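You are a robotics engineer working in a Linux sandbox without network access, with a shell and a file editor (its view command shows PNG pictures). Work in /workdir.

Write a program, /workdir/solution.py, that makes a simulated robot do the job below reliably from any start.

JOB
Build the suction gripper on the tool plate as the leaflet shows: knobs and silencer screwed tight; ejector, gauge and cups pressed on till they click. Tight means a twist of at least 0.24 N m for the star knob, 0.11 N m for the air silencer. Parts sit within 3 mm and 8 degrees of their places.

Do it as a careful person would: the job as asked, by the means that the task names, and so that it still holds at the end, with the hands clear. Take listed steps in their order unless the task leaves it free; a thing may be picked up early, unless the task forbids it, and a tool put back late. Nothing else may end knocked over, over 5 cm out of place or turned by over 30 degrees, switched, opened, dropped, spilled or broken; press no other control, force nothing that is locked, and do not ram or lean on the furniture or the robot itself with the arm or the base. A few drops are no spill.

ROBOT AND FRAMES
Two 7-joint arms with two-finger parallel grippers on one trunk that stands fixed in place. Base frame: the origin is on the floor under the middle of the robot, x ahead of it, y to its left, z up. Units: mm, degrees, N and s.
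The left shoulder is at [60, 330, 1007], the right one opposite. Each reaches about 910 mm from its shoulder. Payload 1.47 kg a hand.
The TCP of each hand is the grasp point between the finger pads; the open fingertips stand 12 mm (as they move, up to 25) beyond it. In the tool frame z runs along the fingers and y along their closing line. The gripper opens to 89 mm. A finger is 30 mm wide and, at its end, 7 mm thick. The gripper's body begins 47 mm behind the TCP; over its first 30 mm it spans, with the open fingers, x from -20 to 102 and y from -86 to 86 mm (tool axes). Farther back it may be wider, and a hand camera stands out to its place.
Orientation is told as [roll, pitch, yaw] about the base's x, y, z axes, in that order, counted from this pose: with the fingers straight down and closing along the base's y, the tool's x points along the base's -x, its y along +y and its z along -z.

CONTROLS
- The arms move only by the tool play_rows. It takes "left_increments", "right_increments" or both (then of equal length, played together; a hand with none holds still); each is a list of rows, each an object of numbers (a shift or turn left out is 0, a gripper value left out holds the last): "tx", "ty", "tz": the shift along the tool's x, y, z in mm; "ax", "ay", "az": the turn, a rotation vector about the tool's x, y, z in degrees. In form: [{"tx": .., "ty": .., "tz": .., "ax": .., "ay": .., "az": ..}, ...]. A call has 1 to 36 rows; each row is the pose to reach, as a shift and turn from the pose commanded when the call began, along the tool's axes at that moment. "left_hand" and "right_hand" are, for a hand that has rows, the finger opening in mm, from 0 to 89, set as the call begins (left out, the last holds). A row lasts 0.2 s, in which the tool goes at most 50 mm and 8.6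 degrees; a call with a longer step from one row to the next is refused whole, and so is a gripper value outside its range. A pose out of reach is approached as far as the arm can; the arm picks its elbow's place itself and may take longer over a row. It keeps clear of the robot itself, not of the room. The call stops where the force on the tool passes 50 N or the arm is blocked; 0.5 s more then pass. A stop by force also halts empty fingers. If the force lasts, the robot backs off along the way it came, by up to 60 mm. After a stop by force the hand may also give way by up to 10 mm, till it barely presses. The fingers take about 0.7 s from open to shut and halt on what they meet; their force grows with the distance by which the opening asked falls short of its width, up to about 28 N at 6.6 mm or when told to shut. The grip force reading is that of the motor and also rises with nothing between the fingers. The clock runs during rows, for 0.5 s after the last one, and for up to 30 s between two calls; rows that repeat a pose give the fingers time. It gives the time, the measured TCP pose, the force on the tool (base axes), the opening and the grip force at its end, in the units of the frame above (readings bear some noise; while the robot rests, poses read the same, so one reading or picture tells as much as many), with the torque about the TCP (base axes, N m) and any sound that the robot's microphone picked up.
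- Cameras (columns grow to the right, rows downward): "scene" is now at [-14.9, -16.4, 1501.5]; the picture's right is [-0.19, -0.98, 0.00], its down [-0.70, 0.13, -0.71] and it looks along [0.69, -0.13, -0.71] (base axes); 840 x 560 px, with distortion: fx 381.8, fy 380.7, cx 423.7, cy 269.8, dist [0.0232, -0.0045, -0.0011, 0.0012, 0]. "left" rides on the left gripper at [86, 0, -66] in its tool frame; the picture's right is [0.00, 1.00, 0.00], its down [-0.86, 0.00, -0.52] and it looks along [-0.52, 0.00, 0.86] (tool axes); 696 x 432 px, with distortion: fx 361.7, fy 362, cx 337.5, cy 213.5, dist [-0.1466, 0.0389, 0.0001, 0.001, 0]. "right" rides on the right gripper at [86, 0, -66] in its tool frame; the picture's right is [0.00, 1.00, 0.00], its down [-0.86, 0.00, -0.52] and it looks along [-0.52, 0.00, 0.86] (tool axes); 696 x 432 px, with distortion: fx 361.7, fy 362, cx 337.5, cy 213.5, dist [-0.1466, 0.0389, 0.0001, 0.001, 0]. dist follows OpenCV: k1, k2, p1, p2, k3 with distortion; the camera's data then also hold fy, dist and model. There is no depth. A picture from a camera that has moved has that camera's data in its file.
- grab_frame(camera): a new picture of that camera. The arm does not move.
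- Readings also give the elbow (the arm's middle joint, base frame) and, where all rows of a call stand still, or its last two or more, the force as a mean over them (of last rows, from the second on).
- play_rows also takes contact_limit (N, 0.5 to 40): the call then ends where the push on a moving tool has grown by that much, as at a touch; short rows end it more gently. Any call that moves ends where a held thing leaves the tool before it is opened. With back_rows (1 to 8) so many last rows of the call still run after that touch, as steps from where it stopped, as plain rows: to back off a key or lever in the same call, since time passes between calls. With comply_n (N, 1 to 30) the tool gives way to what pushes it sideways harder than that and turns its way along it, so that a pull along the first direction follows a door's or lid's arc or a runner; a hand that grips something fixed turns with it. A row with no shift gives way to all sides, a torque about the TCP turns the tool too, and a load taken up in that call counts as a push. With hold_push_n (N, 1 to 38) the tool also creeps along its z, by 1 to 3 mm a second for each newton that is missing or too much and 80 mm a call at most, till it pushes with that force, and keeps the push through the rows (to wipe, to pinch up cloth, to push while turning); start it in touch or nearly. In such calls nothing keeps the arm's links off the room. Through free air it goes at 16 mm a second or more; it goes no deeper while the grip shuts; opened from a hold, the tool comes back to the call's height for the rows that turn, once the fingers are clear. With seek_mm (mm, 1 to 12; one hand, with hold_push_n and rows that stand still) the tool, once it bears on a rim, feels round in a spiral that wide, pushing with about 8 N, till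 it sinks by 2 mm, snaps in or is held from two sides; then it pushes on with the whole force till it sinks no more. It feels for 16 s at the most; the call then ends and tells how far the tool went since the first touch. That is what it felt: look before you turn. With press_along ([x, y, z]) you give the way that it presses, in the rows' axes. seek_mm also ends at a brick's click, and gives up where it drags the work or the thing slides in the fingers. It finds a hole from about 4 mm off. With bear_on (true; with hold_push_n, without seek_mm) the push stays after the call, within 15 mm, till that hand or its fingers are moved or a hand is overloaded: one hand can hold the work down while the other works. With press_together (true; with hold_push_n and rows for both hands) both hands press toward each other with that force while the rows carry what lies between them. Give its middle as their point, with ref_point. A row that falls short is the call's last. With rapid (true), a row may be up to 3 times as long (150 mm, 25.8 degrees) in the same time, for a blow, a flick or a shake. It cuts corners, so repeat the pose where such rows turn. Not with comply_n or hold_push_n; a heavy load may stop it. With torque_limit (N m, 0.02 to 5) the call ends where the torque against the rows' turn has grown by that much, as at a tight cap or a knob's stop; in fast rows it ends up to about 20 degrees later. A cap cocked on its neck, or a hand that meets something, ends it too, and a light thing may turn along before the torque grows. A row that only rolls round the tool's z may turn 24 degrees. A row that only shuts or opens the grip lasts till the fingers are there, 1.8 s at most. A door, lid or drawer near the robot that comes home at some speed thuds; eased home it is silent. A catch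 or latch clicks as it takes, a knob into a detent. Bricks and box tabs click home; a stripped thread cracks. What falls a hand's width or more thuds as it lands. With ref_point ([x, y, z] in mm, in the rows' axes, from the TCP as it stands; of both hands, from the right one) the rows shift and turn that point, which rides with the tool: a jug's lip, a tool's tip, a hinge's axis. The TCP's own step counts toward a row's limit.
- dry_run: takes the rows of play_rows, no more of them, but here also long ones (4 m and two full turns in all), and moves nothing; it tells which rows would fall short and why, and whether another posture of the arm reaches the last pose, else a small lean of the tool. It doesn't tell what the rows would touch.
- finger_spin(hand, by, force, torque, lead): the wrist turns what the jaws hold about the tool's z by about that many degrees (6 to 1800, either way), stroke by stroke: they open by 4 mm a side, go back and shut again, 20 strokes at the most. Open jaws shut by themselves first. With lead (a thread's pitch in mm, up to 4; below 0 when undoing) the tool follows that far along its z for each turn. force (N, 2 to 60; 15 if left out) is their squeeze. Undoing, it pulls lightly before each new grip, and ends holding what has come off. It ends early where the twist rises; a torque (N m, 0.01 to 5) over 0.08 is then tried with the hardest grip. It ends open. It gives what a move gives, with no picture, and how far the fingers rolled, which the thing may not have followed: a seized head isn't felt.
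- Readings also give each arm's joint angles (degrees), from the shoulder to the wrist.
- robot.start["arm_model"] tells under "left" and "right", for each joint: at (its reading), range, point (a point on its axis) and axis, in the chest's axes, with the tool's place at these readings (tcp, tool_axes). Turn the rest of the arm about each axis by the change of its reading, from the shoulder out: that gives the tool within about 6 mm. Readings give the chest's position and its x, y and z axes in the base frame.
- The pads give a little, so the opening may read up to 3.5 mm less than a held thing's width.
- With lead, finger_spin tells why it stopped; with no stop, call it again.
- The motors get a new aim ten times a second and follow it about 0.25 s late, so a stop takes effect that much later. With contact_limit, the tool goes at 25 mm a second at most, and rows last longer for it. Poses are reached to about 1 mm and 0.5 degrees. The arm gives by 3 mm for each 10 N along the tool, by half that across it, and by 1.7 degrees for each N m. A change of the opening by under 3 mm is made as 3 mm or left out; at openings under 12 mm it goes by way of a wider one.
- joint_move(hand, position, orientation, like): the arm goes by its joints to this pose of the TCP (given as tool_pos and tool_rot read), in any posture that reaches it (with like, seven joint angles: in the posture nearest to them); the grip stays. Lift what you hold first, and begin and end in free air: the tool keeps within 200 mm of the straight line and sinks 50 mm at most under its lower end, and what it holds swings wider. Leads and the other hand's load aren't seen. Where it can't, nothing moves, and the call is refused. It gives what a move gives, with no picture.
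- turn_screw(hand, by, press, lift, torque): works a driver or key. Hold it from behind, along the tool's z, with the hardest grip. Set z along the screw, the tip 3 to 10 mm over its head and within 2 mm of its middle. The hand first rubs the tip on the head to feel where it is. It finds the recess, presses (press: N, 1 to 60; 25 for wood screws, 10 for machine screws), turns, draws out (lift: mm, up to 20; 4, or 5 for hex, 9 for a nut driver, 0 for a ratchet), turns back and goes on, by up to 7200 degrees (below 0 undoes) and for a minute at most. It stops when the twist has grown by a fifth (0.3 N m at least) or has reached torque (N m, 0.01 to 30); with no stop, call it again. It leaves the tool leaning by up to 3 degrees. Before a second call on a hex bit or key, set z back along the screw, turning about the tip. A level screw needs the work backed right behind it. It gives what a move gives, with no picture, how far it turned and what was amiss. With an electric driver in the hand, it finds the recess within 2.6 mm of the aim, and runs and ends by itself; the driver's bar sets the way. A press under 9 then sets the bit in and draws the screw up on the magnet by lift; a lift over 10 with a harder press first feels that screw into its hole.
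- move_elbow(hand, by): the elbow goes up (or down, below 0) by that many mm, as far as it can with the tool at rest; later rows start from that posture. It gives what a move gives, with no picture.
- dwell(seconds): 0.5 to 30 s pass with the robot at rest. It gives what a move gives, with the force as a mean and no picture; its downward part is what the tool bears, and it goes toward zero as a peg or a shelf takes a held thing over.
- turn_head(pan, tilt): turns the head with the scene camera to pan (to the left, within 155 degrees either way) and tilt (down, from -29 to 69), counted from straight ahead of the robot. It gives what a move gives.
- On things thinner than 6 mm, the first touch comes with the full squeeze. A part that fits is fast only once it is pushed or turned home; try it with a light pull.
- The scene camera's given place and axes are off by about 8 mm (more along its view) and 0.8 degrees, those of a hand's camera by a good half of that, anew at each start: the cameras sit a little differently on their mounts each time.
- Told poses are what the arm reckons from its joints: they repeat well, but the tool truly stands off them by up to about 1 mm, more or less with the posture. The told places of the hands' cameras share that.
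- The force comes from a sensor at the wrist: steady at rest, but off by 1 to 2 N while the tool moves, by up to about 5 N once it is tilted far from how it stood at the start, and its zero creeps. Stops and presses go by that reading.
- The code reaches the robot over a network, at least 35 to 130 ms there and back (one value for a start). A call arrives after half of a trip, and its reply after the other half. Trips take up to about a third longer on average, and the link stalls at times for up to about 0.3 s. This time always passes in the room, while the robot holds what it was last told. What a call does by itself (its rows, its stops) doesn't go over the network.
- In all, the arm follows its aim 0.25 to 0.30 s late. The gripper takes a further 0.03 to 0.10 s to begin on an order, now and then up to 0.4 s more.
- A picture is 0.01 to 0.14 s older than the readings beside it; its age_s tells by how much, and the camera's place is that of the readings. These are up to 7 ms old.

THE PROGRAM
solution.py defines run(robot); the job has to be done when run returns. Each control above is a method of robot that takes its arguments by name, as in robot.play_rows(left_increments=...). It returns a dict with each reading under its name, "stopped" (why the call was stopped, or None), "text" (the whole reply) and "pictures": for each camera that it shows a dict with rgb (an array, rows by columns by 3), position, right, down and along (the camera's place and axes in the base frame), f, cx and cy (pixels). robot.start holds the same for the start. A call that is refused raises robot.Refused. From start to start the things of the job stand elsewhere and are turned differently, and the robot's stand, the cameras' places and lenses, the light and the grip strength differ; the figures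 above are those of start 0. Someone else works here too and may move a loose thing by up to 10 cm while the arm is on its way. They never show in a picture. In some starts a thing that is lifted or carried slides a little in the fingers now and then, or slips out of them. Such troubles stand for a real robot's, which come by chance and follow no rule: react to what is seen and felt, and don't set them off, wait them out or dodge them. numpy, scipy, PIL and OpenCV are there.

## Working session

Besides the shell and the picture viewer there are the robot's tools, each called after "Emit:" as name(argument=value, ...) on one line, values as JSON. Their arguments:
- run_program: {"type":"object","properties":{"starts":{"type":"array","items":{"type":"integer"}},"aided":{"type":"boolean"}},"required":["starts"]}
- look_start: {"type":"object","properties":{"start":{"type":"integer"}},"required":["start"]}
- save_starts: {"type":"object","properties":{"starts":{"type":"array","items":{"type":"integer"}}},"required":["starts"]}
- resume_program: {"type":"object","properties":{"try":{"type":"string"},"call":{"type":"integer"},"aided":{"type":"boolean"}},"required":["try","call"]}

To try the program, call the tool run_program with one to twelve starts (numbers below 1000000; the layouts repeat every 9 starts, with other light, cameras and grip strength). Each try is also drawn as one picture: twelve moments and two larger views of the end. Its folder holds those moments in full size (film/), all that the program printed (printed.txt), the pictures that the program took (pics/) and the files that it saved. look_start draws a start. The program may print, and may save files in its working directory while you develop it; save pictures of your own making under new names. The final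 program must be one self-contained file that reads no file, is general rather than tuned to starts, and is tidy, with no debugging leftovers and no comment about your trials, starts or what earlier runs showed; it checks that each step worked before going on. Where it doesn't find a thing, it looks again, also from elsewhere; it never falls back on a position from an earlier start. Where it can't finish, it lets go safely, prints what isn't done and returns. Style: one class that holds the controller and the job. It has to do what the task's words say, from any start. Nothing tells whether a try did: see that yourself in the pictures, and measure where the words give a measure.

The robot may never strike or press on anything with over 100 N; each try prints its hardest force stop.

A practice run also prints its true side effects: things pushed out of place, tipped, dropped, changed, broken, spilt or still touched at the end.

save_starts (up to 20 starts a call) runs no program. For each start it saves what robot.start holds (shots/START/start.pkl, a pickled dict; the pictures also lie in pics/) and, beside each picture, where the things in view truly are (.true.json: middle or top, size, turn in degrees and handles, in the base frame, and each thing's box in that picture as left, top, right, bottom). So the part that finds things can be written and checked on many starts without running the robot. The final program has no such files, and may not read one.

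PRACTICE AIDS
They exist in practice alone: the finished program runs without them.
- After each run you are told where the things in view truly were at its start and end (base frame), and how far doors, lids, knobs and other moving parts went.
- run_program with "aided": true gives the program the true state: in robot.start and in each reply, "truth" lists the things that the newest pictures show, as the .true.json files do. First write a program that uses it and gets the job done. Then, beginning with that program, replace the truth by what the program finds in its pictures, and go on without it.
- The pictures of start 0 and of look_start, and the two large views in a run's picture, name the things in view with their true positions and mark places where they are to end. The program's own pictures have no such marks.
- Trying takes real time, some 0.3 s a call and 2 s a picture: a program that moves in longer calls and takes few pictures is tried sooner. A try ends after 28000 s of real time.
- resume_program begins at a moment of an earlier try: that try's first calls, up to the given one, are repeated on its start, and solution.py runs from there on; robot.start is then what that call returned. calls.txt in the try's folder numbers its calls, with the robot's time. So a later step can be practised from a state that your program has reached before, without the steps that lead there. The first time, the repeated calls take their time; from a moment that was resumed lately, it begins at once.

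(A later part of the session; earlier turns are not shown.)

View /workdir/pics/all_scene.png

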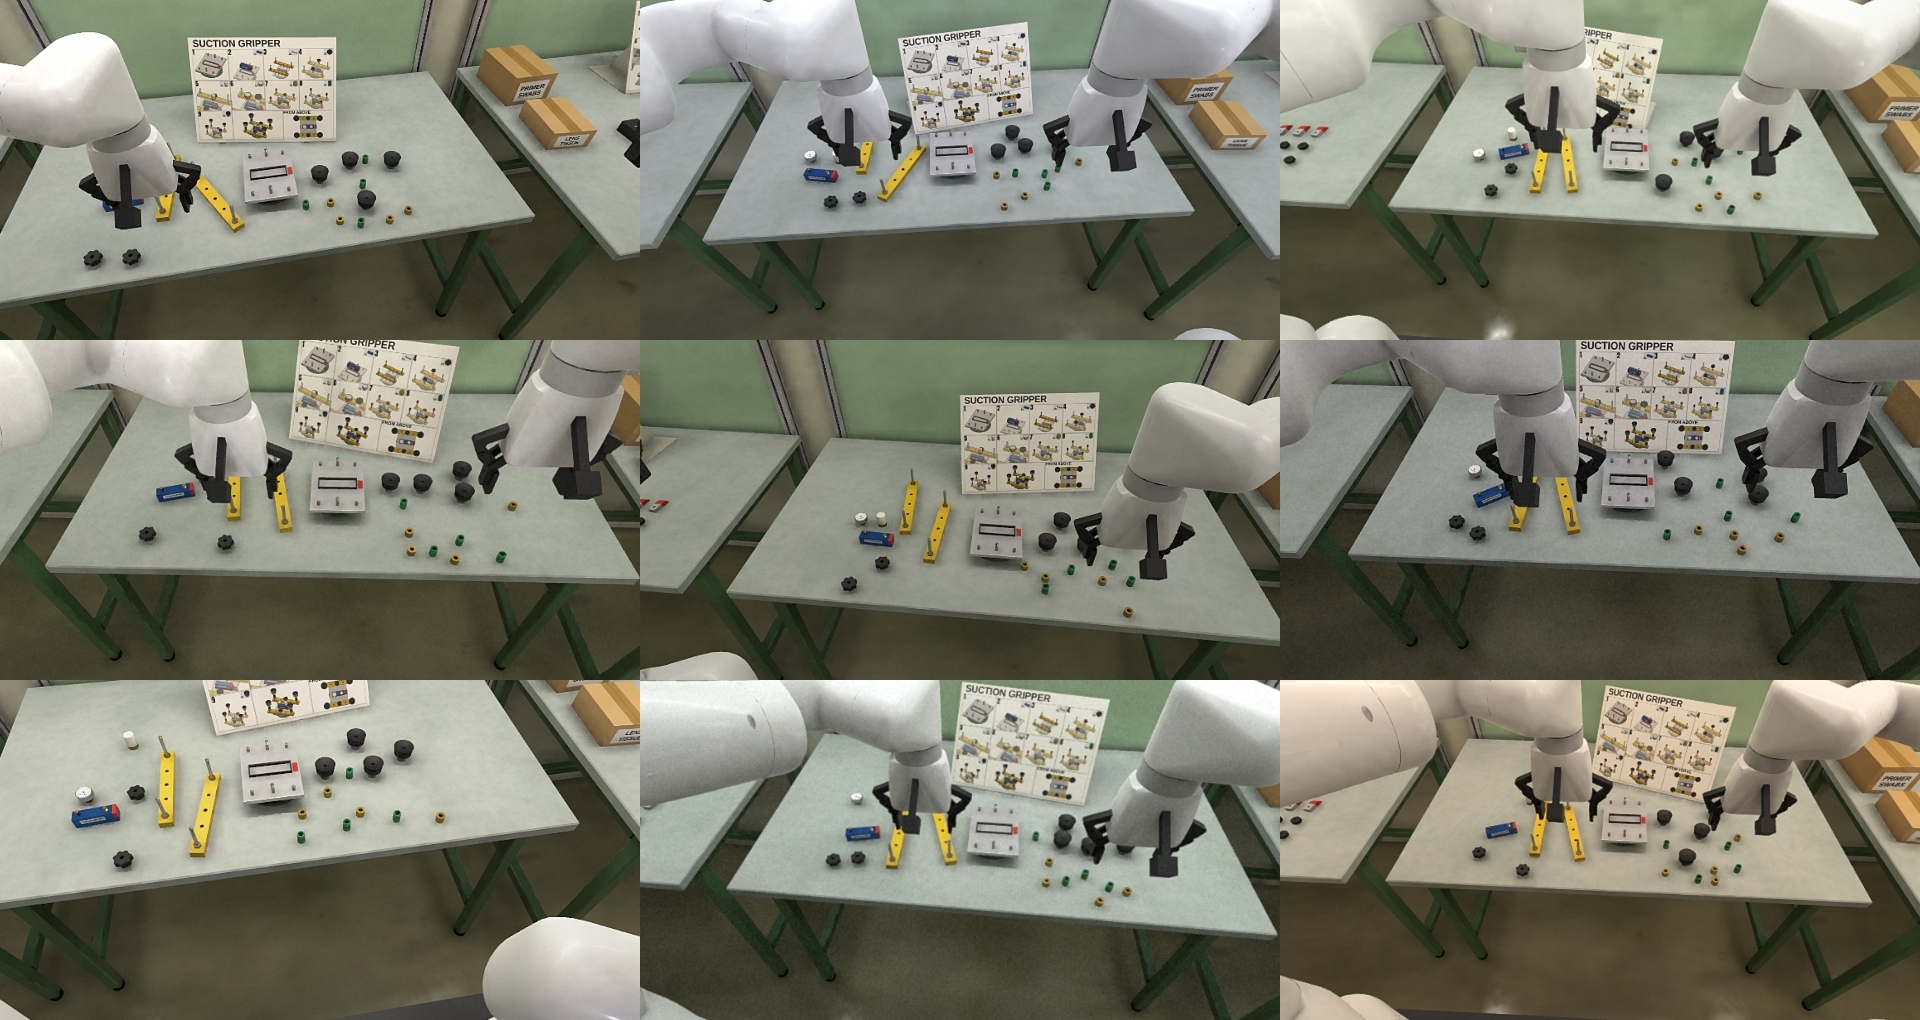

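View /workdir/pics/leaf0.png

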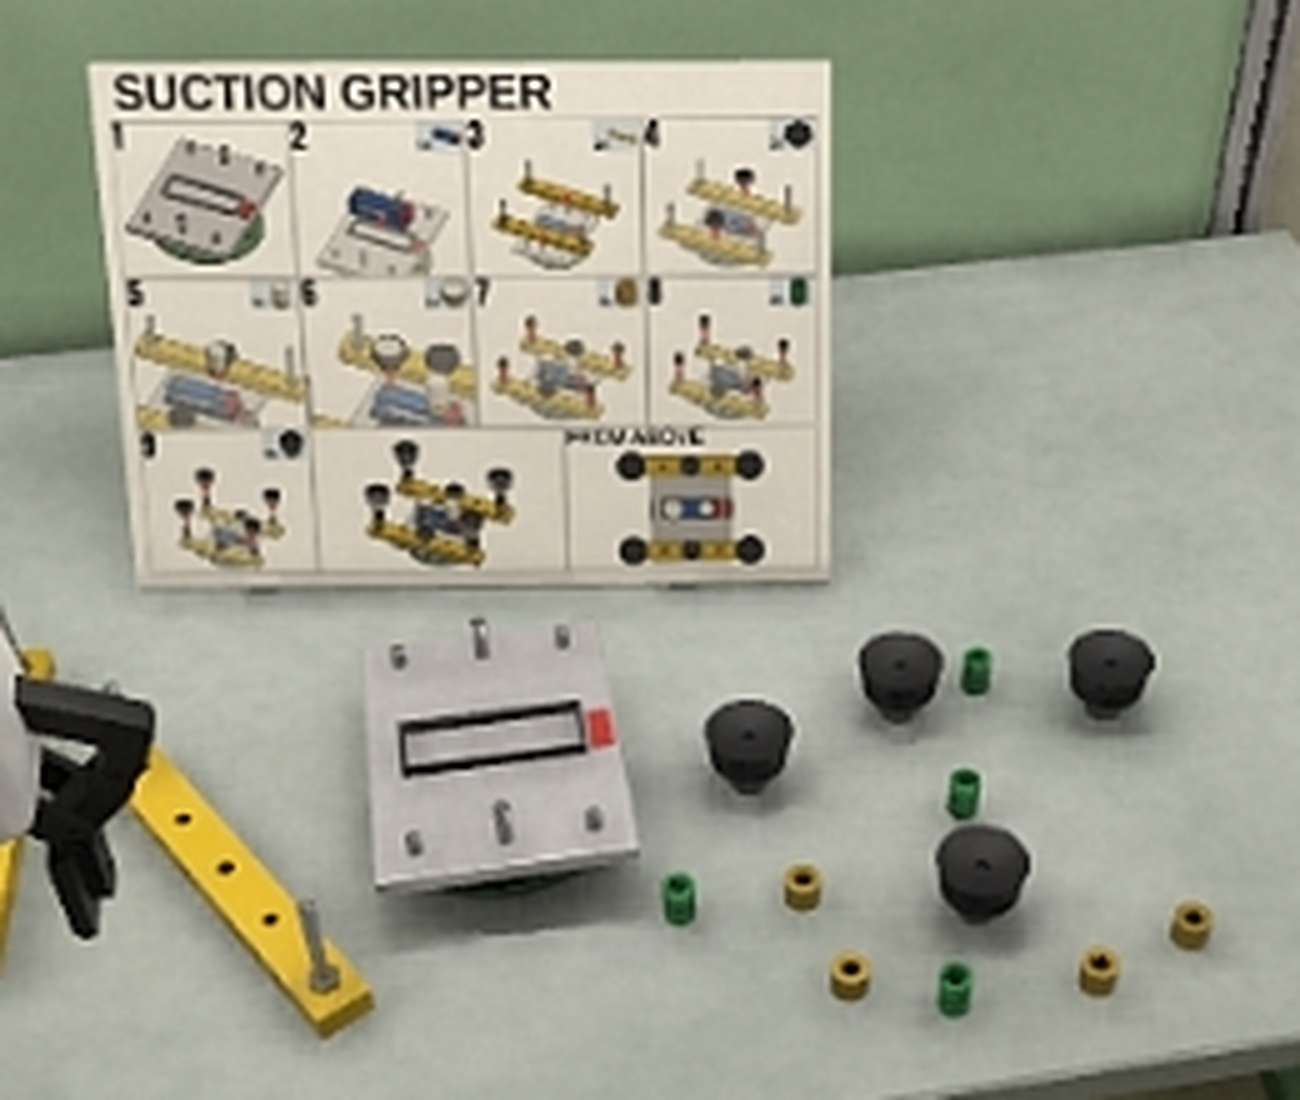

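```bash
mkdir -p /workdir/dev; cd /workdir; cat > dev/base.py <<'EOF'
import numpy as np, cv2, pickle, os, time
from scipy.spatial.transform import Rotation as Rot
R0 = np.diag([-1.0, 1.0, -1.0])
def rot(rpy): return Rot.from_euler('xyz', rpy, degrees=True).as_matrix() @ R0
class Ctl:
    def __init__(s, robot):
        s.r = robot; s.last = robot.start; s.n=0; s.shots=[]
    def pos(s,h): return np.array(s.last[h+'_tool_pos'],float)
    def R(s,h): return rot(s.last[h+'_tool_rot'])
    def do(s,name,**k):
        out = getattr(s.r,name)(**k)
        if 'left_tool_pos' in out: s.last = out
        return out
    def rows(s,h,p,R,step=45,turn=8,hold=0):
        p0,Ra = s.pos(h), s.R(h)
        d = Ra.T@(np.array(p,float)-p0); w = Rot.from_matrix(Ra.T@R).as_rotvec(degrees=True)
        n = int(max(1,np.ceil(np.linalg.norm(d)/step),np.ceil(np.linalg.norm(w)/turn)))
        rows=[dict(zip(('tx','ty','tz','ax','ay','az'),map(float,np.r_[d,w]*min(i,n)/n))) for i in range(1,n+1+hold)]
        return rows
    def move(s,h,p,rpy=None,gap=None,step=45,turn=8,hold=0,**k):
        R = s.R(h) if rpy is None else rot(rpy)
        rows = s.rows(h,p,R,step,turn,hold)
        a={h+'_increments':rows[:36]}
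        if gap is not None: a[h+'_hand']=gap
        o = s.do('play_rows',**a,**k)
        if len(rows)>36 and not o['stopped']: return s.move(h,p,rpy,gap,step,turn,hold,**k)
        return o
    def rel(s,h,d,**k): return s.move(h,s.pos(h)+np.array(d,float),**k)
    def grip(s,h,gap,n=1): return s.do('play_rows',**{h+'_increments':[{}]*n,h+'_hand':gap})
    def snap(s,cam,name=None):
        o = s.r.grab_frame(camera=cam); p=o['pictures'][cam]
        rec=dict(p); rec['cam']=cam; rec['name']=name
        if cam!='scene': rec['tp']=s.pos(cam); rec['tr']=s.last[cam+'_tool_rot']; rec['gap']=s.last[cam+'_finger_gap']; rec['q']=s.last[cam+'_joint angles']
        rec['truth']=o.get('truth')
        s.shots.append(rec); return rec
    def save(s,fn='shots.pkl'): pickle.dump(s.shots,open(fn,'wb'))
    def show(s,h,tag=''):
        l=s.last; print(tag,'t',l['t'],l[h+'_tool_pos'],l[h+'_tool_rot'],'F',l[h+'_ft_force'],'T',l[h+'_wrist_torque'],'gap',l[h+'_finger_gap'],l[h+'_grip_force'],'stop',l['stopped'], [ (k,v) for k,v in l.items() if 'sound' in k])
EOF
cat > dev/e1.py <<'EOF'
def run(robot):
    c=Ctl(robot)
    print(os.getcwd(), os.listdir('.'), os.path.exists('/workdir/dev/base.py'))
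    print(robot.start.get('truth'))
    print([a for a in dir(robot) if not a.startswith('_')])
    o=c.move('left',[600,60,1020],[0,-30,0]); print(o['text']); print(o.keys(), o['pictures'].keys())
    o=robot.grab_frame(camera='left'); print(o['text']); print(o.keys()); print(o.get('truth'))
    for y in (30,-50,-120):
        for x,z in ((810,935),(790,860)):
            c.move('left',[x,y,z],[0,-35,0]); c.show('left'); c.snap('left')
    c.move('left',[650,0,950],[0,0,0]); c.snap('left')
    c.move('left',[650,-40,880],[0,0,0]); c.snap('left')
    c.move('left',[680,340,900],[0,0,0]); c.snap('left')
    c.move('left',[680,340,830],[0,0,0]); c.snap('left')
    c.snap('scene')
    c.save()
EOF
cat dev/base.py dev/e1.py > solution.py
python3 - <<'EOF'
import pickle,numpy as np,cv2
s=pickle.load(open('/workdir/shots/0/start.pkl','rb'));p=s['pictures']['scene']
def ray(u,v): return p['along']+(u-p['cx'])/p['f']*p['right']+(v-p['cy'])/p['fy']*p['down']
for u,v in ((297,242),(436,241)):
    r=ray(u,v);print(p['position']+r*(745-p['position'][2])/r[2])
for u,v in ((288,138),(436,137)):
    r=ray(u,v)
    for z in (900,950,1000): print(p['position']+r*(z-p['position'][2])/r[2])
EOF
```

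```text
[913.3129013  197.37712432 745.        ]
[ 840.09547702 -215.61905224  745.        ]
[1281.93202067  207.73395619  900.        ]
[1174.1321852   189.10270464  950.        ]
[1066.33234974  170.47145308 1000.        ]
[1195.98452131 -287.55945282  900.        ]
[1095.32911638 -265.01918243  950.        ]
[ 994.67371145 -242.47891204 1000.        ]
```

```bash
cd /workdir; sed -i 's/((810,935),(790,860))/((860,1030),(830,960),(810,900))/; s/for y in (30,-50,-120)/for y in (110,0,-110)/' dev/e1.py; cat dev/base.py dev/e1.py > solution.py
```

```text
(no output)
```

Emit:
run_program(starts=[0], aided=true)

```text
start 0: the program ran to its end; ended at 24 s after 29 calls; force stops 0; side effects: none; picture: runs/002_start0/film.png
truly, at the start (base frame, mm): cup arm middle [673.0, 124.0, 778.0], turned 30.0 degrees; guide bush middle [611.0, -167.0, 748.0], turned 86.0 degrees; coil spring middle [611.0, -103.0, 753.0], turned 106.0 degrees; guide bush middle [550.0, -179.0, 748.0], turned 103.0 degrees; coil spring middle [529.0, -226.0, 753.0], turned 95.0 degrees; cup arm middle [750.0, 245.0, 778.0], turned -3.0 degrees; guide bush middle [530.0, -301.0, 748.0], turned 67.0 degrees; coil spring middle [656.0, -265.0, 753.0], turned 64.0 degrees; guide bush middle [550.0, -356.0, 748.0], turned 119.0 degrees; coil spring middle [749.0, -297.0, 753.0], turned 79.0 degrees; star knob middle [532.0, 306.0, 751.0], turned 61.0 degrees; suction cup middle [739.0, -249.0, 760.0], turned 88.0 degrees; suction cup middle [587.0, -254.0, 760.0], turned 85.0 degrees; star knob middle [544.0, 388.0, 751.0], turned 120.0 degrees; suction cup middle [700.0, -155.0, 760.0], turned 113.0 degrees; suction cup middle [719.0, -365.0, 760.0], turned 117.0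 degrees
truly, at the end (base frame, mm): cup arm middle [673.0, 124.0, 778.0], turned 30.0 degrees; guide bush middle [611.0, -167.0, 748.0], turned 86.0 degrees; coil spring middle [611.0, -103.0, 753.0], turned 106.0 degrees; guide bush middle [550.0, -179.0, 748.0], turned 103.0 degrees; coil spring middle [529.0, -226.0, 753.0], turned 95.0 degrees; cup arm middle [750.0, 245.0, 778.0], turned -3.0 degrees; guide bush middle [530.0, -301.0, 748.0], turned 67.0 degrees; coil spring middle [656.0, -265.0, 753.0], turned 64.0 degrees; guide bush middle [550.0, -356.0, 748.0], turned 119.0 degrees; coil spring middle [749.0, -297.0, 753.0], turned 79.0 degrees; star knob middle [532.0, 306.0, 751.0], turned 61.0 degrees; suction cup middle [739.0, -249.0, 760.0], turned 88.0 degrees; suction cup middle [587.0, -254.0, 760.0], turned 85.0 degrees; star knob middle [544.0, 388.0, 751.0], turned 120.0 degrees; suction cup middle [700.0, -155.0, 760.0], turned 113.0 degrees; suction cup middle [719.0, -365.0, 760.0], turned 117.0 degrees
': 0, 'foot_top_z': [740.0, 815.0]}, {'name': 'guide bush', 'centre': [530.0, -301.0, 748.0], 'size': [19.0, 19.0, 16.0], 'yaw': 67.0, 'tilt': 0, 'foot_top_z': [740.0, 756.0]}, {'name': 'coil spring', 'centre': [656.0, -265.0, 753.0], 'size': [17.0, 17.0, 26.0], 'yaw': 64.0, 'tilt': 0, 'foot_top_z': [740.0, 766.0]}, {'name': 'guide bush', 'centre': [550.0, -356.0, 748.0], 'size': [19.0, 19.0, 16.0], 'yaw': 119.0, 'tilt': 0, 'foot_top_z': [740.0, 756.0]}, {'name': 'coil spring', 'centre': [749.0, -297.0, 753.0], 'size': [17.0, 17.0, 26.0], 'yaw': 79.0, 'tilt': 0, 'foot_top_z': [740.0, 766.0]}, {'name': 'star knob', 'centre': [532.0, 306.0, 751.0], 'size': [35.0, 35.0, 22.0], 'yaw': 61.0, 'tilt': 0, 'foot_top_z': [740.0, 762.0]}, {'name':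 'suction cup', 'centre': [739.0, -249.0, 760.0], 'size': [45.0, 45.0, 40.0], 'yaw': 88.0, 'tilt': 0, 'foot_top_z': [740.0, 780.0]}, {'name': 'suction cup', 'centre': [587.0, -254.0, 760.0], 'size': [45.0, 45.0, 40.0], 'yaw': 85.0, 'tilt': 0, 'foot_top_z': [740.0, 780.0]}, {'name': 'star knob', 'centre': [544.0, 388.0, 751.0], 'size': [35.0, 35.0, 22.0], 'yaw': 120.0, 'tilt': 0, 'foot_top_z': [740.0, 762.0]}, {'name': 'suction cup', 'centre': [700.0, -155.0, 760.0], 'size': [45.0, 45.0, 40.0], 'yaw': 113.0, 'tilt': 0, 'foot_top_z': [740.0, 780.0]}, {'name': 'suction cup', 'centre': [719.0, -365.0, 760.0], 'size': [45.0, 45.0, 40.0], 'yaw': 117.0, 'tilt': 0, 'foot_top_z': [740.0, 780.0]}]
 t 4.6 [851.5, 108.5, 1031.4] [-0.4, -35.2, 0.1] F [-0.3, 0.0, -0.6] T [-0.01, -0.09, 0.0] gap 88.9 0.0 stop None []
 t 6.5 [830.5, 110.5, 960.1] [0.2, -35.1, 0.1] F [-0.1, 0.2, -0.6] T [-0.01, -0.07, -0.02] gap 88.9 0.1 stop None []
 t 7.8 [809.4, 109.2, 900.2] [0.0, -34.9, -0.1] F [-0.4, 0.0, -0.3] T [0.01, -0.09, -0.01] gap 88.9 0.0 stop None []
 t 9.4 [839.6, 43.3, 978.6] [-0.1, -34.9, 0.0] F [-0.3, 0.2, -0.4] T [-0.03, -0.09, -0.02] gap 88.9 0.1 stop None []
 t 10.5 [832.2, 21.9, 969.7] [-0.1, -35.1, -0.1] F [-0.1, 0.6, -0.9] T [-0.08, -0.09, -0.05] gap 88.9 0.0 stop None []
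 t 12.4 [809.8, 1.8, 899.8] [-0.1, -34.9, 0.0] F [-0.3, 0.2, -0.4] T [-0.02, -0.07, -0.02] gap 88.9 0.0 stop None []
 t 14.3 [818.8, -19.9, 924.0] [-0.1, -34.9, -0.1] F [-0.1, -0.1, -0.3] T [0.02, -0.04, 0.0] gap 88.9 0.1 stop None []
 t 15.3 [818.3, -20.8, 924.9] [-0.1, -35.0, 0.0] F [-0.4, -0.1, -0.3] T [0.0, -0.09, 0.01] gap 88.9 0.1 stop None []
 t 16.1 [816.6, -24.4, 922.7] [-0.1, -35.0, 0.0] F [-0.1, -0.1, -0.3] T [0.02, -0.05, 0.01] gap 88.9 0.0 stop None []
```

```bash
cd /workdir; ls -R runs/002_start0 | head -80; cut -c1-400 runs/002_start0/printed.txt | head -70; cat runs/002_start0/calls.txt | cut -c1-200 | head
```

```text
runs/002_start0:
calls.txt
film
film.png
pics
printed.txt
shots.pkl
solution.py

runs/002_start0/film:
00_0s.png
01_7s.png
02_7s.png
03_12s.png
04_12s.png
05_19s.png
06_19s.png
07_24s.png
08_24s.png
09_24s.png
10_24s.png
11_24s.png

runs/002_start0/pics:
000_left.json
000_left.png
000_right.json
000_right.png
000_scene.json
000_scene.png
002_left.json
002_left.png
004_left.json
004_left.png
007_left.json
007_left.png
009_left.json
009_left.png
011_left.json
011_left.png
013_left.json
013_left.png
016_left.json
016_left.png
018_left.json
018_left.png
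020_left.json
020_left.png
022_left.json
022_left.png
025_left.json
025_left.png
027_left.json
027_left.png
029_left.json
029_left.png
032_left.json
032_left.png
033_scene.json
033_scene.png
/workdir/runs/002_start0 ['.link', 'solution.py', 'printed.txt', 'pics'] True
[{'name': 'cup arm', 'centre': [673.0, 124.0, 778.0], 'size': [230.0, 30.0, 75.0], 'yaw': 30.0, 'tilt': 0, 'foot_top_z': [740.0, 815.0]}, {'name': 'guide bush', 'centre': [611.0, -167.0, 748.0], 'size': [19.0, 19.0, 16.0], 'yaw': 86.0, 'tilt': 0, 'foot_top_z': [740.0, 756.0]}, {'name': 'coil spring', 'centre': [611.0, -103.0, 753.0], 'size': [17.0, 17.0, 26.0], 'yaw': 106.0, 'tilt': 0, 'foot_top_z
['Refused', 'start']
t: 1.7
left_tool_pos: [599.9, 59.8, 1019.0]
left_tool_rot: [0.3, -29.8, -0.1]
left_ft_force: [-0.3, 0.4, -0.5]
left_wrist_torque: [-0.05, -0.08, -0.02]
left_finger_gap: 88.9
left_grip_force: 0.0
left_joint angles: [40.0, 7.2, -10.1, 109.6, -21.6, 39.1, -135.8]
left_elbow: [133.9, 279.9, 1291.1]
right_tool_pos: [323.9, -631.3, 1101.2]
right_tool_rot: [0.0, 0.0, 0.0]
right_ft_force: [0.1, 0.2, 0.3]
right_wrist_torque: [-0.02, 0.02, -0.01]
right_finger_gap: 88.9
right_grip_force: 0.1
right_joint angles: [-9.5, -18.1, -32.5, 110.1, -9.6, 85.4, 140.1]
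right_elbow: [7.0, -350.1, 1299.0]
left joints allow a turn about the tool's z of: [40.0, -360.0]
chest position: [0.1, -0.2, 1007.1]
chest axes: [[1.0, -0.0001, 0.0], [0.0001, 1.0, 0.0], [0.0, 0.0, 1.0]]
head pan, tilt: [-10.7, 45.1]
dict_keys(['stopped', 'text', 't', 'left_tool_pos', 'left_tool_rot', 'left_ft_force', 'left_wrist_torque', 'left_finger_gap', 'left_grip_force', 'left_joint angles', 'left_elbow', 'right_tool_pos', 'right_tool_rot', 'right_ft_force', 'right_wrist_torque', 'right_finger_gap', 'right_grip_force', 'right_joint angles', 'right_elbow', "left joints allow a turn about the tool's z of", 'chest position',
taken
dict_keys(['stopped', 'text', 'taken', 'truth', 'pictures'])
[{'name': 'cup arm', 'centre': [673.0, 124.0, 778.0], 'size': [230.0, 30.0, 75.0], 'yaw': 30.0, 'tilt': 0, 'foot_top_z': [740.0, 815.0]}, {'name': 'guide bush', 'centre': [611.0, -167.0, 748.0], 'size': [19.0, 19.0, 16.0], 'yaw': 86.0, 'tilt': 0, 'foot_top_z': [740.0, 756.0]}, {'name': 'coil spring', 'centre': [611.0, -103.0, 753.0], 'size': [17.0, 17.0, 26.0], 'yaw': 106.0, 'tilt': 0, 'foot_top_z
 t 4.6 [851.5, 108.5, 1031.4] [-0.4, -35.2, 0.1] F [-0.3, 0.0, -0.6] T [-0.01, -0.09, 0.0] gap 88.9 0.0 stop None []
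 t 6.5 [830.5, 110.5, 960.1] [0.2, -35.1, 0.1] F [-0.1, 0.2, -0.6] T [-0.01, -0.07, -0.02] gap 88.9 0.1 stop None []
 t 7.8 [809.4, 109.2, 900.2] [0.0, -34.9, -0.1] F [-0.4, 0.0, -0.3] T [0.01, -0.09, -0.01] gap 88.9 0.0 stop None []
 t 9.4 [839.6, 43.3, 978.6] [-0.1, -34.9, 0.0] F [-0.3, 0.2, -0.4] T [-0.03, -0.09, -0.02] gap 88.9 0.1 stop None []
 t 10.5 [832.2, 21.9, 969.7] [-0.1, -35.1, -0.1] F [-0.1, 0.6, -0.9] T [-0.08, -0.09, -0.05] gap 88.9 0.0 stop None []
 t 12.4 [809.8, 1.8, 899.8] [-0.1, -34.9, 0.0] F [-0.3, 0.2, -0.4] T [-0.02, -0.07, -0.02] gap 88.9 0.0 stop None []
 t 14.3 [818.8, -19.9, 924.0] [-0.1, -34.9, -0.1] F [-0.1, -0.1, -0.3] T [0.02, -0.04, 0.0] gap 88.9 0.1 stop None []
 t 15.3 [818.3, -20.8, 924.9] [-0.1, -35.0, 0.0] F [-0.4, -0.1, -0.3] T [0.0, -0.09, 0.01] gap 88.9 0.1 stop None []
 t 16.1 [816.6, -24.4, 922.7] [-0.1, -35.0, 0.0] F [-0.1, -0.1, -0.3] T [0.02, -0.05, 0.01] gap 88.9 0.0 stop None []
1 1.7 s play_rows
2 1.8 s grab_frame
3 4.6 s play_rows
4 4.7 s grab_frame
5 6.5 s play_rows
6 6.6 s grab_frame
7 7.8 s play_rows
8 7.8 s grab_frame
9 9.4 s play_rows
10 9.5 s grab_frame
```

View /workdir/runs/002_start0/film.png

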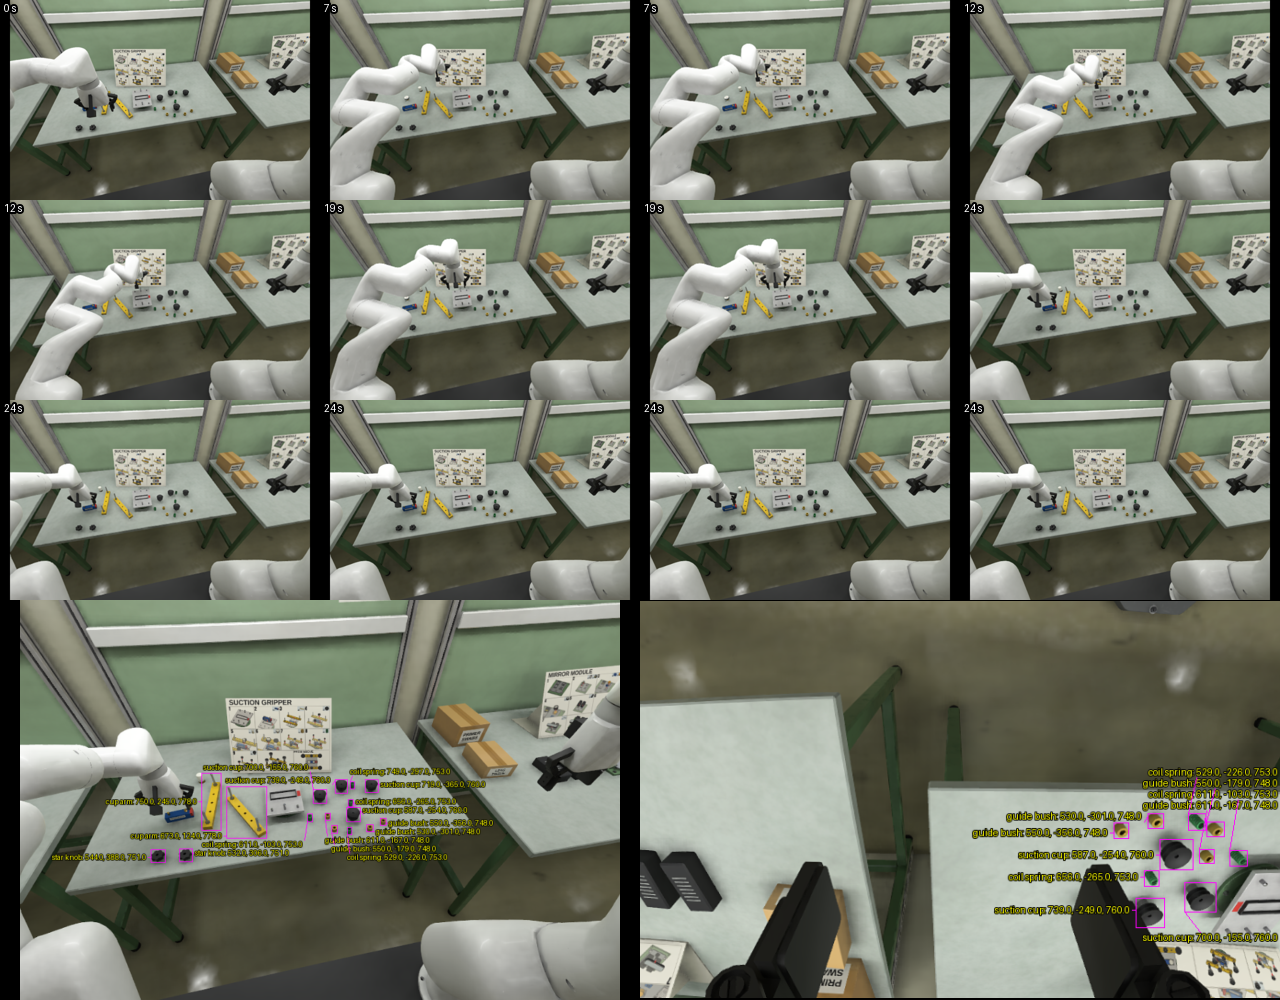

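```bash
cd /workdir; cat > dev/mont.py <<'EOF'
import sys,pickle,numpy as np,cv2
def mont(ims,fn,cols=2,scale=1.0,flip=False):
    ims=[np.ascontiguousarray(i[::-1,::-1]) if flip else i for i in ims]
    ims=[cv2.resize(i,None,fx=scale,fy=scale,interpolation=cv2.INTER_CUBIC if scale>1 else cv2.INTER_AREA) for i in ims]
    h=max(i.shape[0] for i in ims); w=max(i.shape[1] for i in ims)
    rows=(len(ims)+cols-1)//cols
    W=np.zeros((rows*h,cols*w,3),np.uint8)
    for k,i in enumerate(ims):
        if i.ndim==2: i=np.dstack([i]*3)
        W[(k//cols)*h:(k//cols)*h+i.shape[0],(k%cols)*w:(k%cols)*w+i.shape[1]]=i
    cv2.imwrite(fn,W[:,:,::-1])
if __name__=='__main__':
    S=pickle.load(open(sys.argv[1]+'/shots.pkl','rb'))
    idx=eval(sys.argv[2]); cols=int(sys.argv[3]); sc=float(sys.argv[4]); flip=len(sys.argv)>5
    mont([S[i]['rgb'] for i in idx],'/workdir/pics/m.png',cols,sc,flip)
EOF
python3 dev/mont.py runs/002_start0 "[1,4,2,8]" 2 1.4 f; cp pics/m.png pics/m1.png;  python3 dev/mont.py runs/002_start0 "[9,10,11,12]" 2 1.4 f
```

```text
(no output)
```

View /workdir/pics/m1.png

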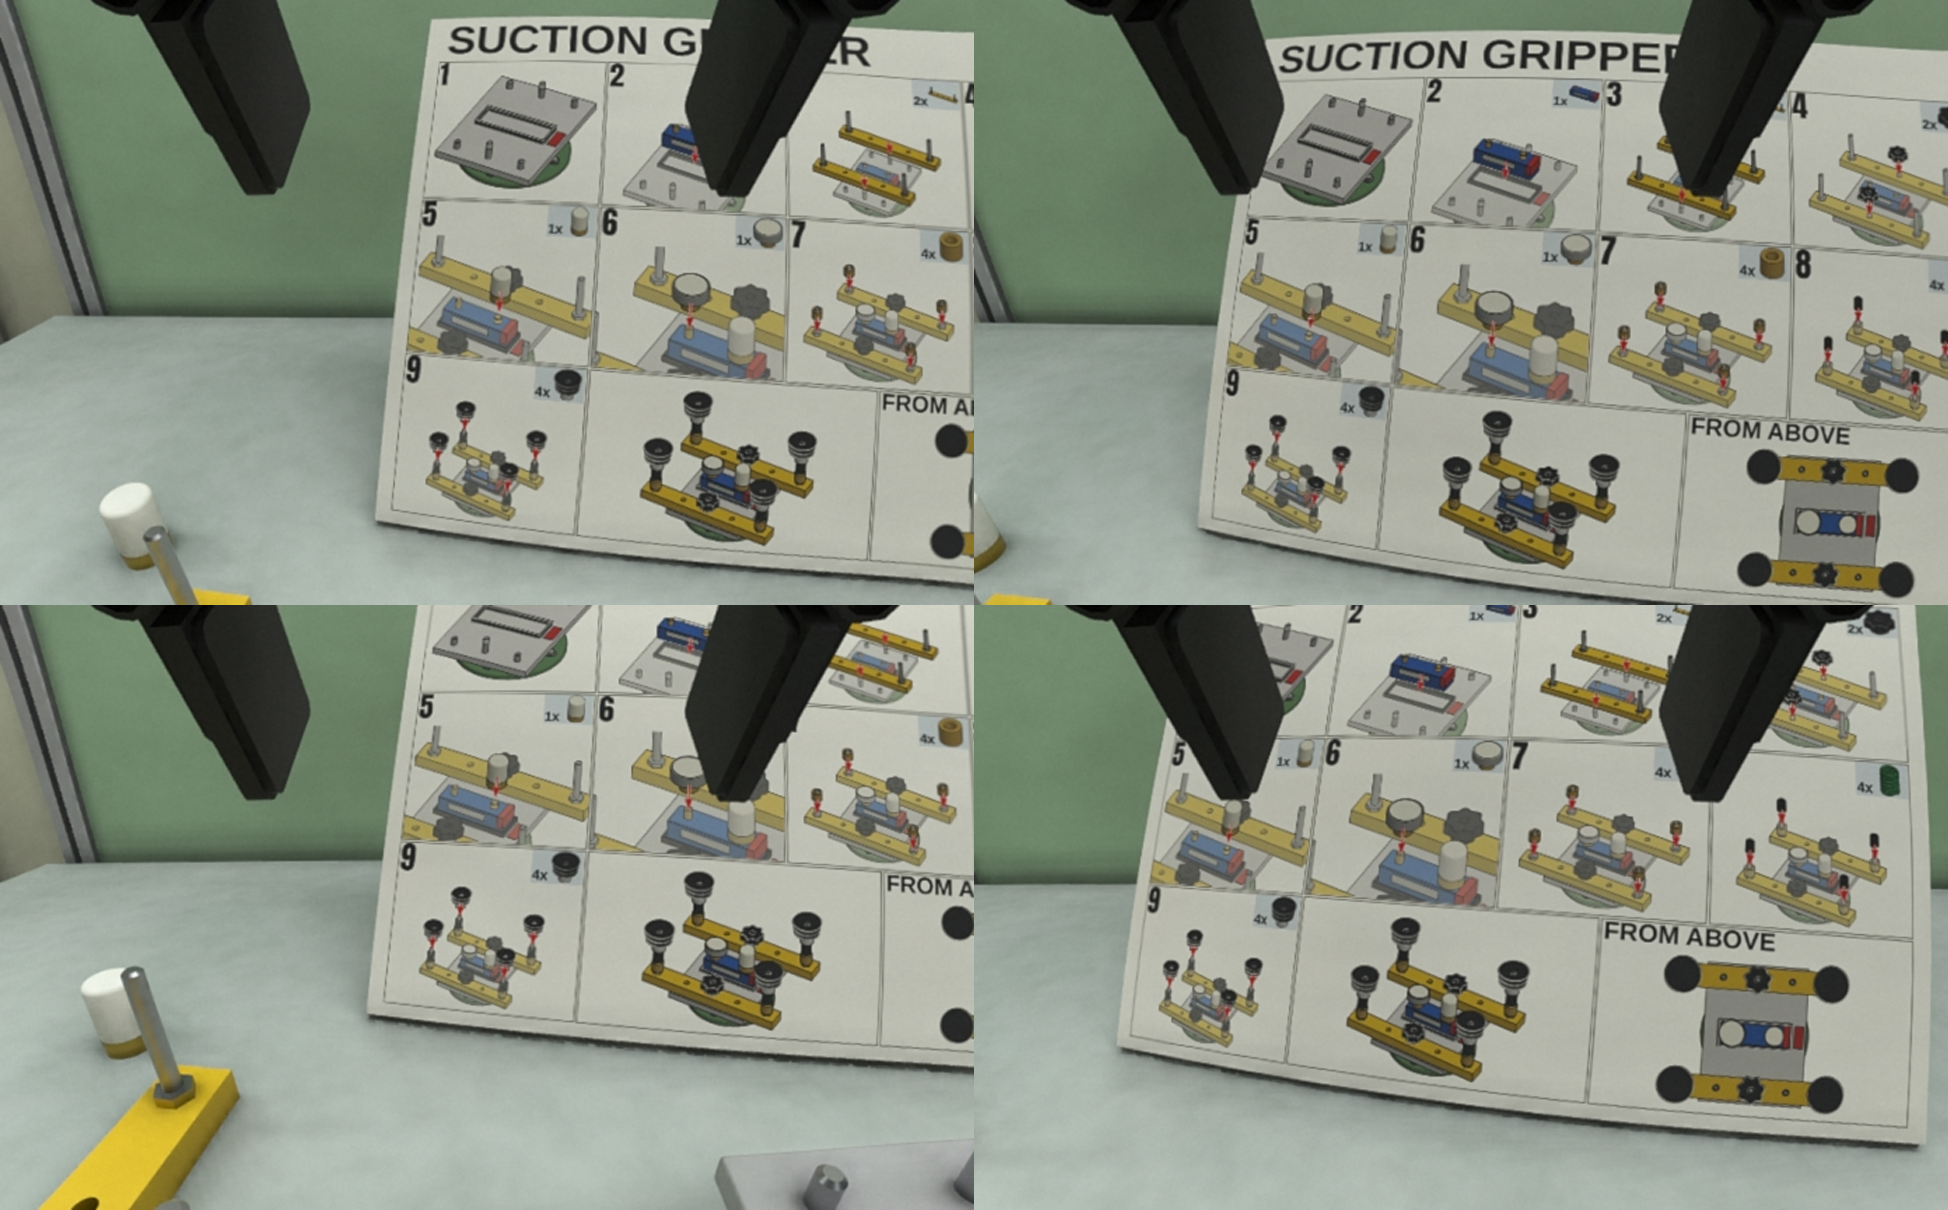

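View /workdir/pics/m.png

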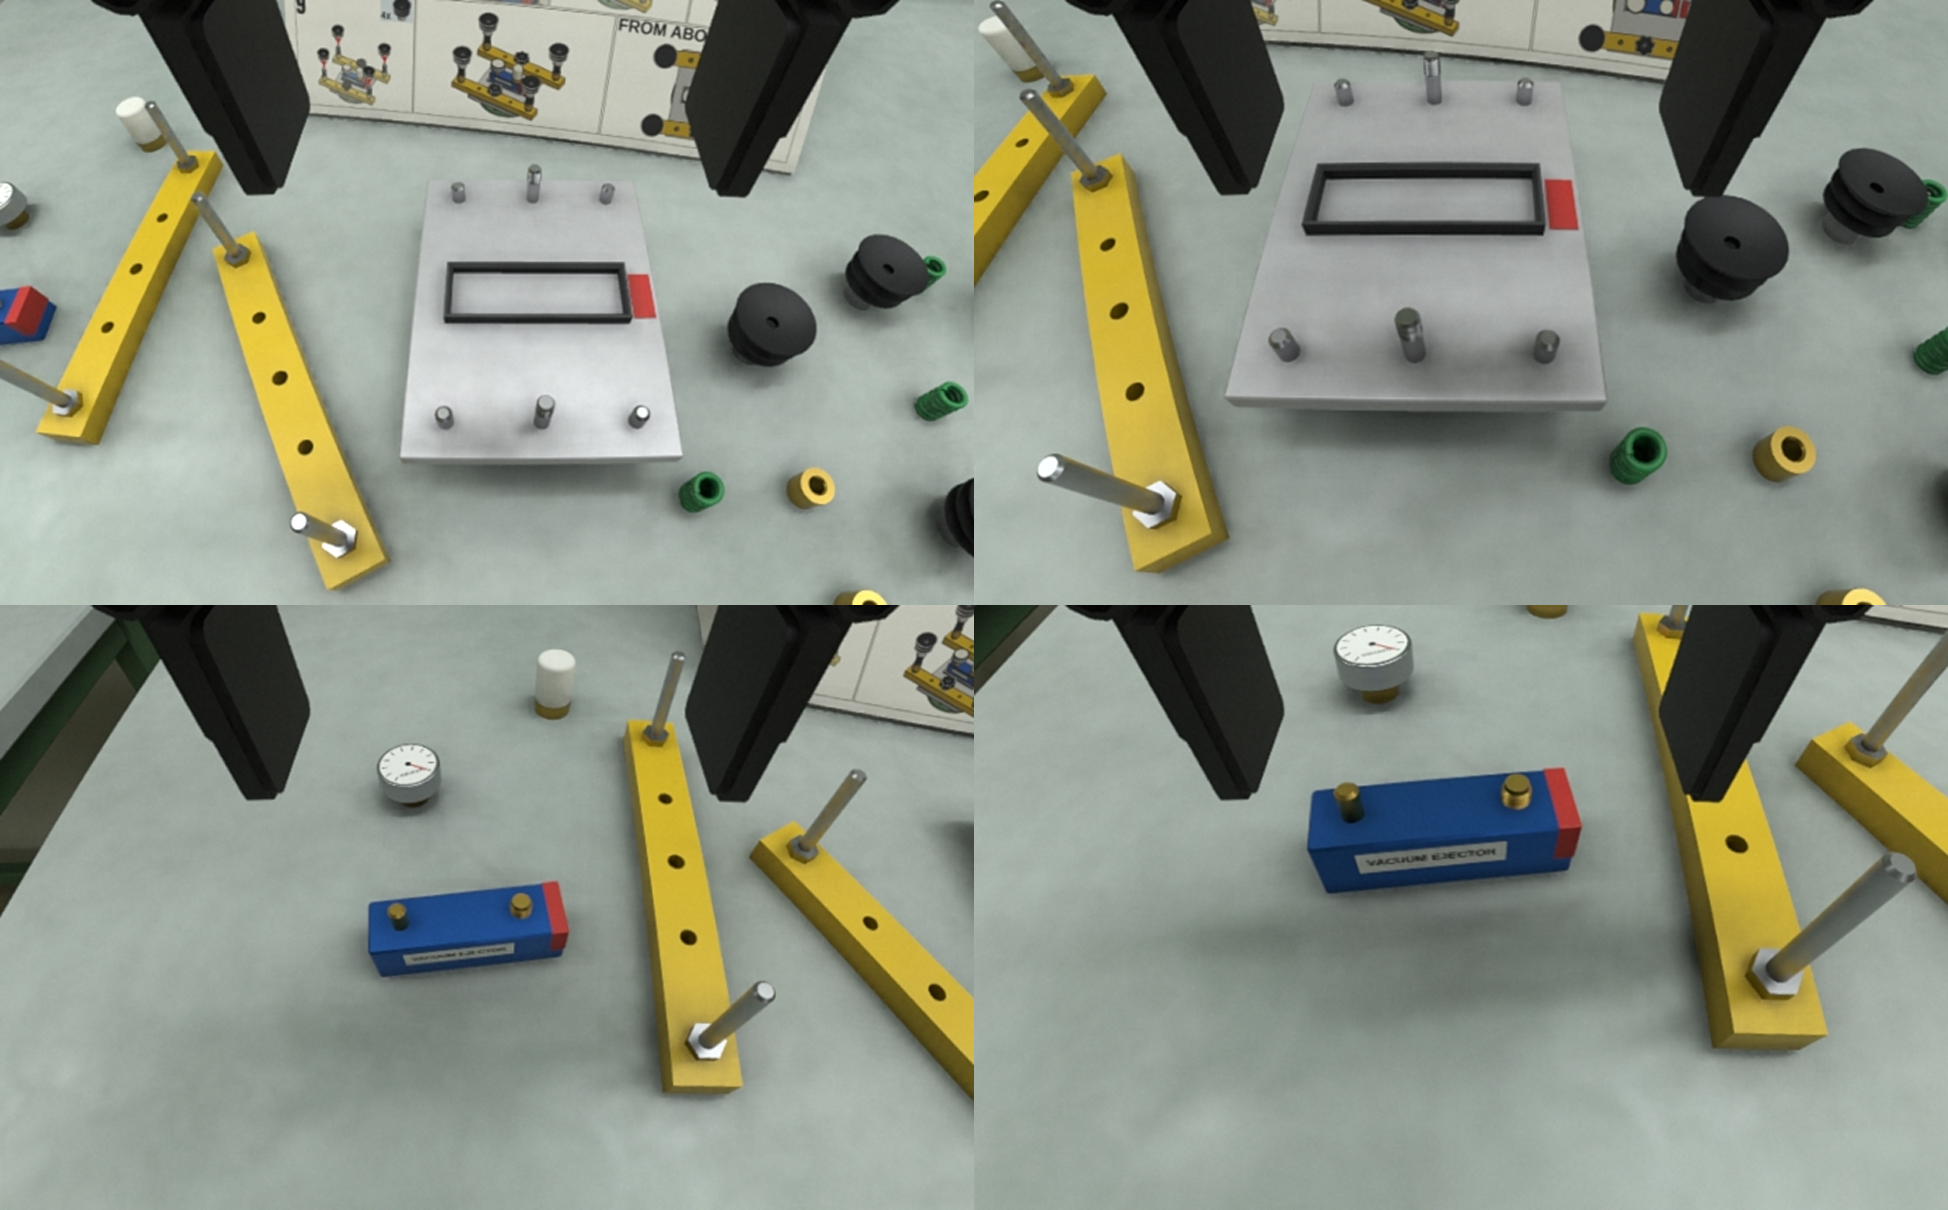

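```bash
cd /workdir; cat > dev/geo.py <<'EOF'
import numpy as np,cv2,pickle
def K(p): return np.array([[p['f'],0,p['cx']],[0,p['fy'],p['cy']],[0,0,1.]])
def Rc(p): return np.array([p['right'],p['down'],p['along']],float).T
def ray(p,uv):
    x=cv2.undistortPointsIter(np.array(uv,float).reshape(-1,1,2),K(p),np.array(p['dist'],float),None,None,(3,50,1e-9)).reshape(-1,2)
    r=np.c_[x,np.ones(len(x))]@Rc(p).T
    return r/np.linalg.norm(r,axis=1)[:,None]
def onz(p,uv,z):
    r=ray(p,uv); o=np.array(p['position']); return o+r*((z-o[2])/r[:,2])[:,None]
def tri(obs):
    A=np.zeros((3,3));b=np.zeros(3)
    for p,uv in obs:
        r=ray(p,uv)[0];M=np.eye(3)-np.outer(r,r);A+=M;b+=M@p['position']
    return np.linalg.solve(A,b)
def proj(p,X):
    X=(np.array(X,float).reshape(-1,3)-p['position'])@Rc(p)
    return cv2.projectPoints(X,np.zeros(3),np.zeros(3),K(p),np.array(p['dist'],float))[0].reshape(-1,2)
EOF
python3 - <<'EOF'
import sys; sys.path.insert(0,'/workdir/dev')
from geo import *
np.set_printoptions(precision=1,suppress=True)
S=pickle.load(open('/workdir/runs/002_start0/shots.pkl','rb'))
def f(x,y): return (695.5-(x%974+.5)/1.4, 431.5-(y%605+.5)/1.4)
for n,a,b in [('c nl',(401,457),(1226,397)),('c nr',(682,456),(1606,398)),('c fl',(429,181),(1312,82)),('c fr',(633,181),(1560,82)),('stud n',(545,404),(1408,319)),('stud f',(534,170),(1432,57)),('pin nl',(443,413),(1281,338)),('pin nr',(642,412),(1548,339)),('red',(641,296),(1561,204))]:
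    print(n,tri([(S[9],f(*a)),(S[10],f(*b))]))
for i in range(9):
    s=pickle.load(open(f'/workdir/shots/{i}/start.pkl','rb'));p=s['pictures']['scene']
    im=p['rgb'].astype(int); m=((im[...,0]>1.8*im[...,1])&(im[...,0]>1.8*im[...,2])&(im[...,0]>90)).astype(np.uint8)
    n,l,st,c=cv2.connectedComponentsWithStats(m)
    print(i,[ (onz(p,c[k],785)[0].round().tolist(),int(st[k,4])) for k in range(1,n) if st[k,4]>8])
EOF
```

```text
c nl [621.5  45.7 787.5]
c nr [619.9 -82.5 791.5]
c fl [788.8  43.8 793.3]
c fr [793.6 -84.5 788.6]
stud n [638.8 -19.  810.9]
stud f [778.2 -19.8 812.2]
pin nl [639.8  26.4 796.3]
pin nr [638.7 -64.2 798.2]
red [707.5 -76.2 788.2]
0 [([702.0, -60.0, 785.0], 25)]
1 [([697.0, -60.0, 785.0], 19), ([692.0, 948.0, 785.0], 42), ([690.0, 1066.0, 785.0], 30), ([693.0, 1010.0, 785.0], 31), ([618.0, 327.0, 785.0], 28)]
2 [([738.0, 1117.0, 785.0], 20), ([737.0, 1061.0, 785.0], 17), ([736.0, 1000.0, 785.0], 28), ([736.0, 942.0, 785.0], 29), ([691.0, 280.0, 785.0], 10), ([708.0, -79.0, 785.0], 15)]
3 [([740.0, 997.0, 785.0], 24), ([742.0, 942.0, 785.0], 56), ([720.0, -77.0, 785.0], 26), ([700.0, 342.0, 785.0], 31)]
4 [([710.0, 1115.0, 785.0], 20), ([710.0, 1059.0, 785.0], 22), ([711.0, 1000.0, 785.0], 24), ([709.0, 940.0, 785.0], 34), ([694.0, -62.0, 785.0], 26), ([639.0, 264.0, 785.0], 31)]
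5 [([742.0, 1006.0, 785.0], 29), ([740.0, 945.0, 785.0], 35), ([728.0, -78.0, 785.0], 27)]
6 [([720.0, -67.0, 785.0], 37), ([648.0, 330.0, 785.0], 61)]
7 [([653.0, 298.0, 785.0], 17), ([684.0, -62.0, 785.0], 16)]
8 [([759.0, 971.0, 785.0], 35), ([732.0, -83.0, 785.0], 18), ([688.0, 311.0, 785.0], 16)]
```

```bash
cd /workdir; cat > dev/e2.py <<'EOF'
def run(robot):
    c=Ctl(robot)
    c.move('left',[500,300,1000],[0,0,0])
    c.move('right',[500,-200,1000],[0,0,0])
    for h in ('left','right'):
        for p in ([640,-19,825],[708,-19,840],[778,-19,825],[778,80,880]):
            rows=c.rows(h,p,rot([0,0,0]),step=4000,turn=360)
            o=robot.dry_run(**{h+'_increments':rows}); print(h,p,o['text'])
    print(o.keys())
    c.move('right',[600,-30,830],[0,-45,0]); c.show('right'); c.snap('right')
    c.move('right',[560,-30,810],[0,-30,0]); c.show('right'); c.snap('right')
    c.move('right',[600,-60,900],[0,-30,20]); c.show('right'); c.snap('right')
    # gentle sideways touch on the near right corner of the plate
    c.move('right',[632,-105,840],[0,0,0],gap=0); c.show('right'); c.snap('right')
    c.move('right',[632,-105,800],[0,0,0]); c.show('right'); c.snap('right')
    for i in range(3):
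        c.rel('right',[0,12,0],step=2,contact_limit=6); c.show('right'); c.snap('right')
    print(c.last['text'])
    c.rel('right',[0,-10,0]); c.rel('right',[0,0,100],gap=89); c.snap('right')
    c.save()
EOF
cat dev/base.py dev/e2.py > solution.py
```

```text
(no output)
```

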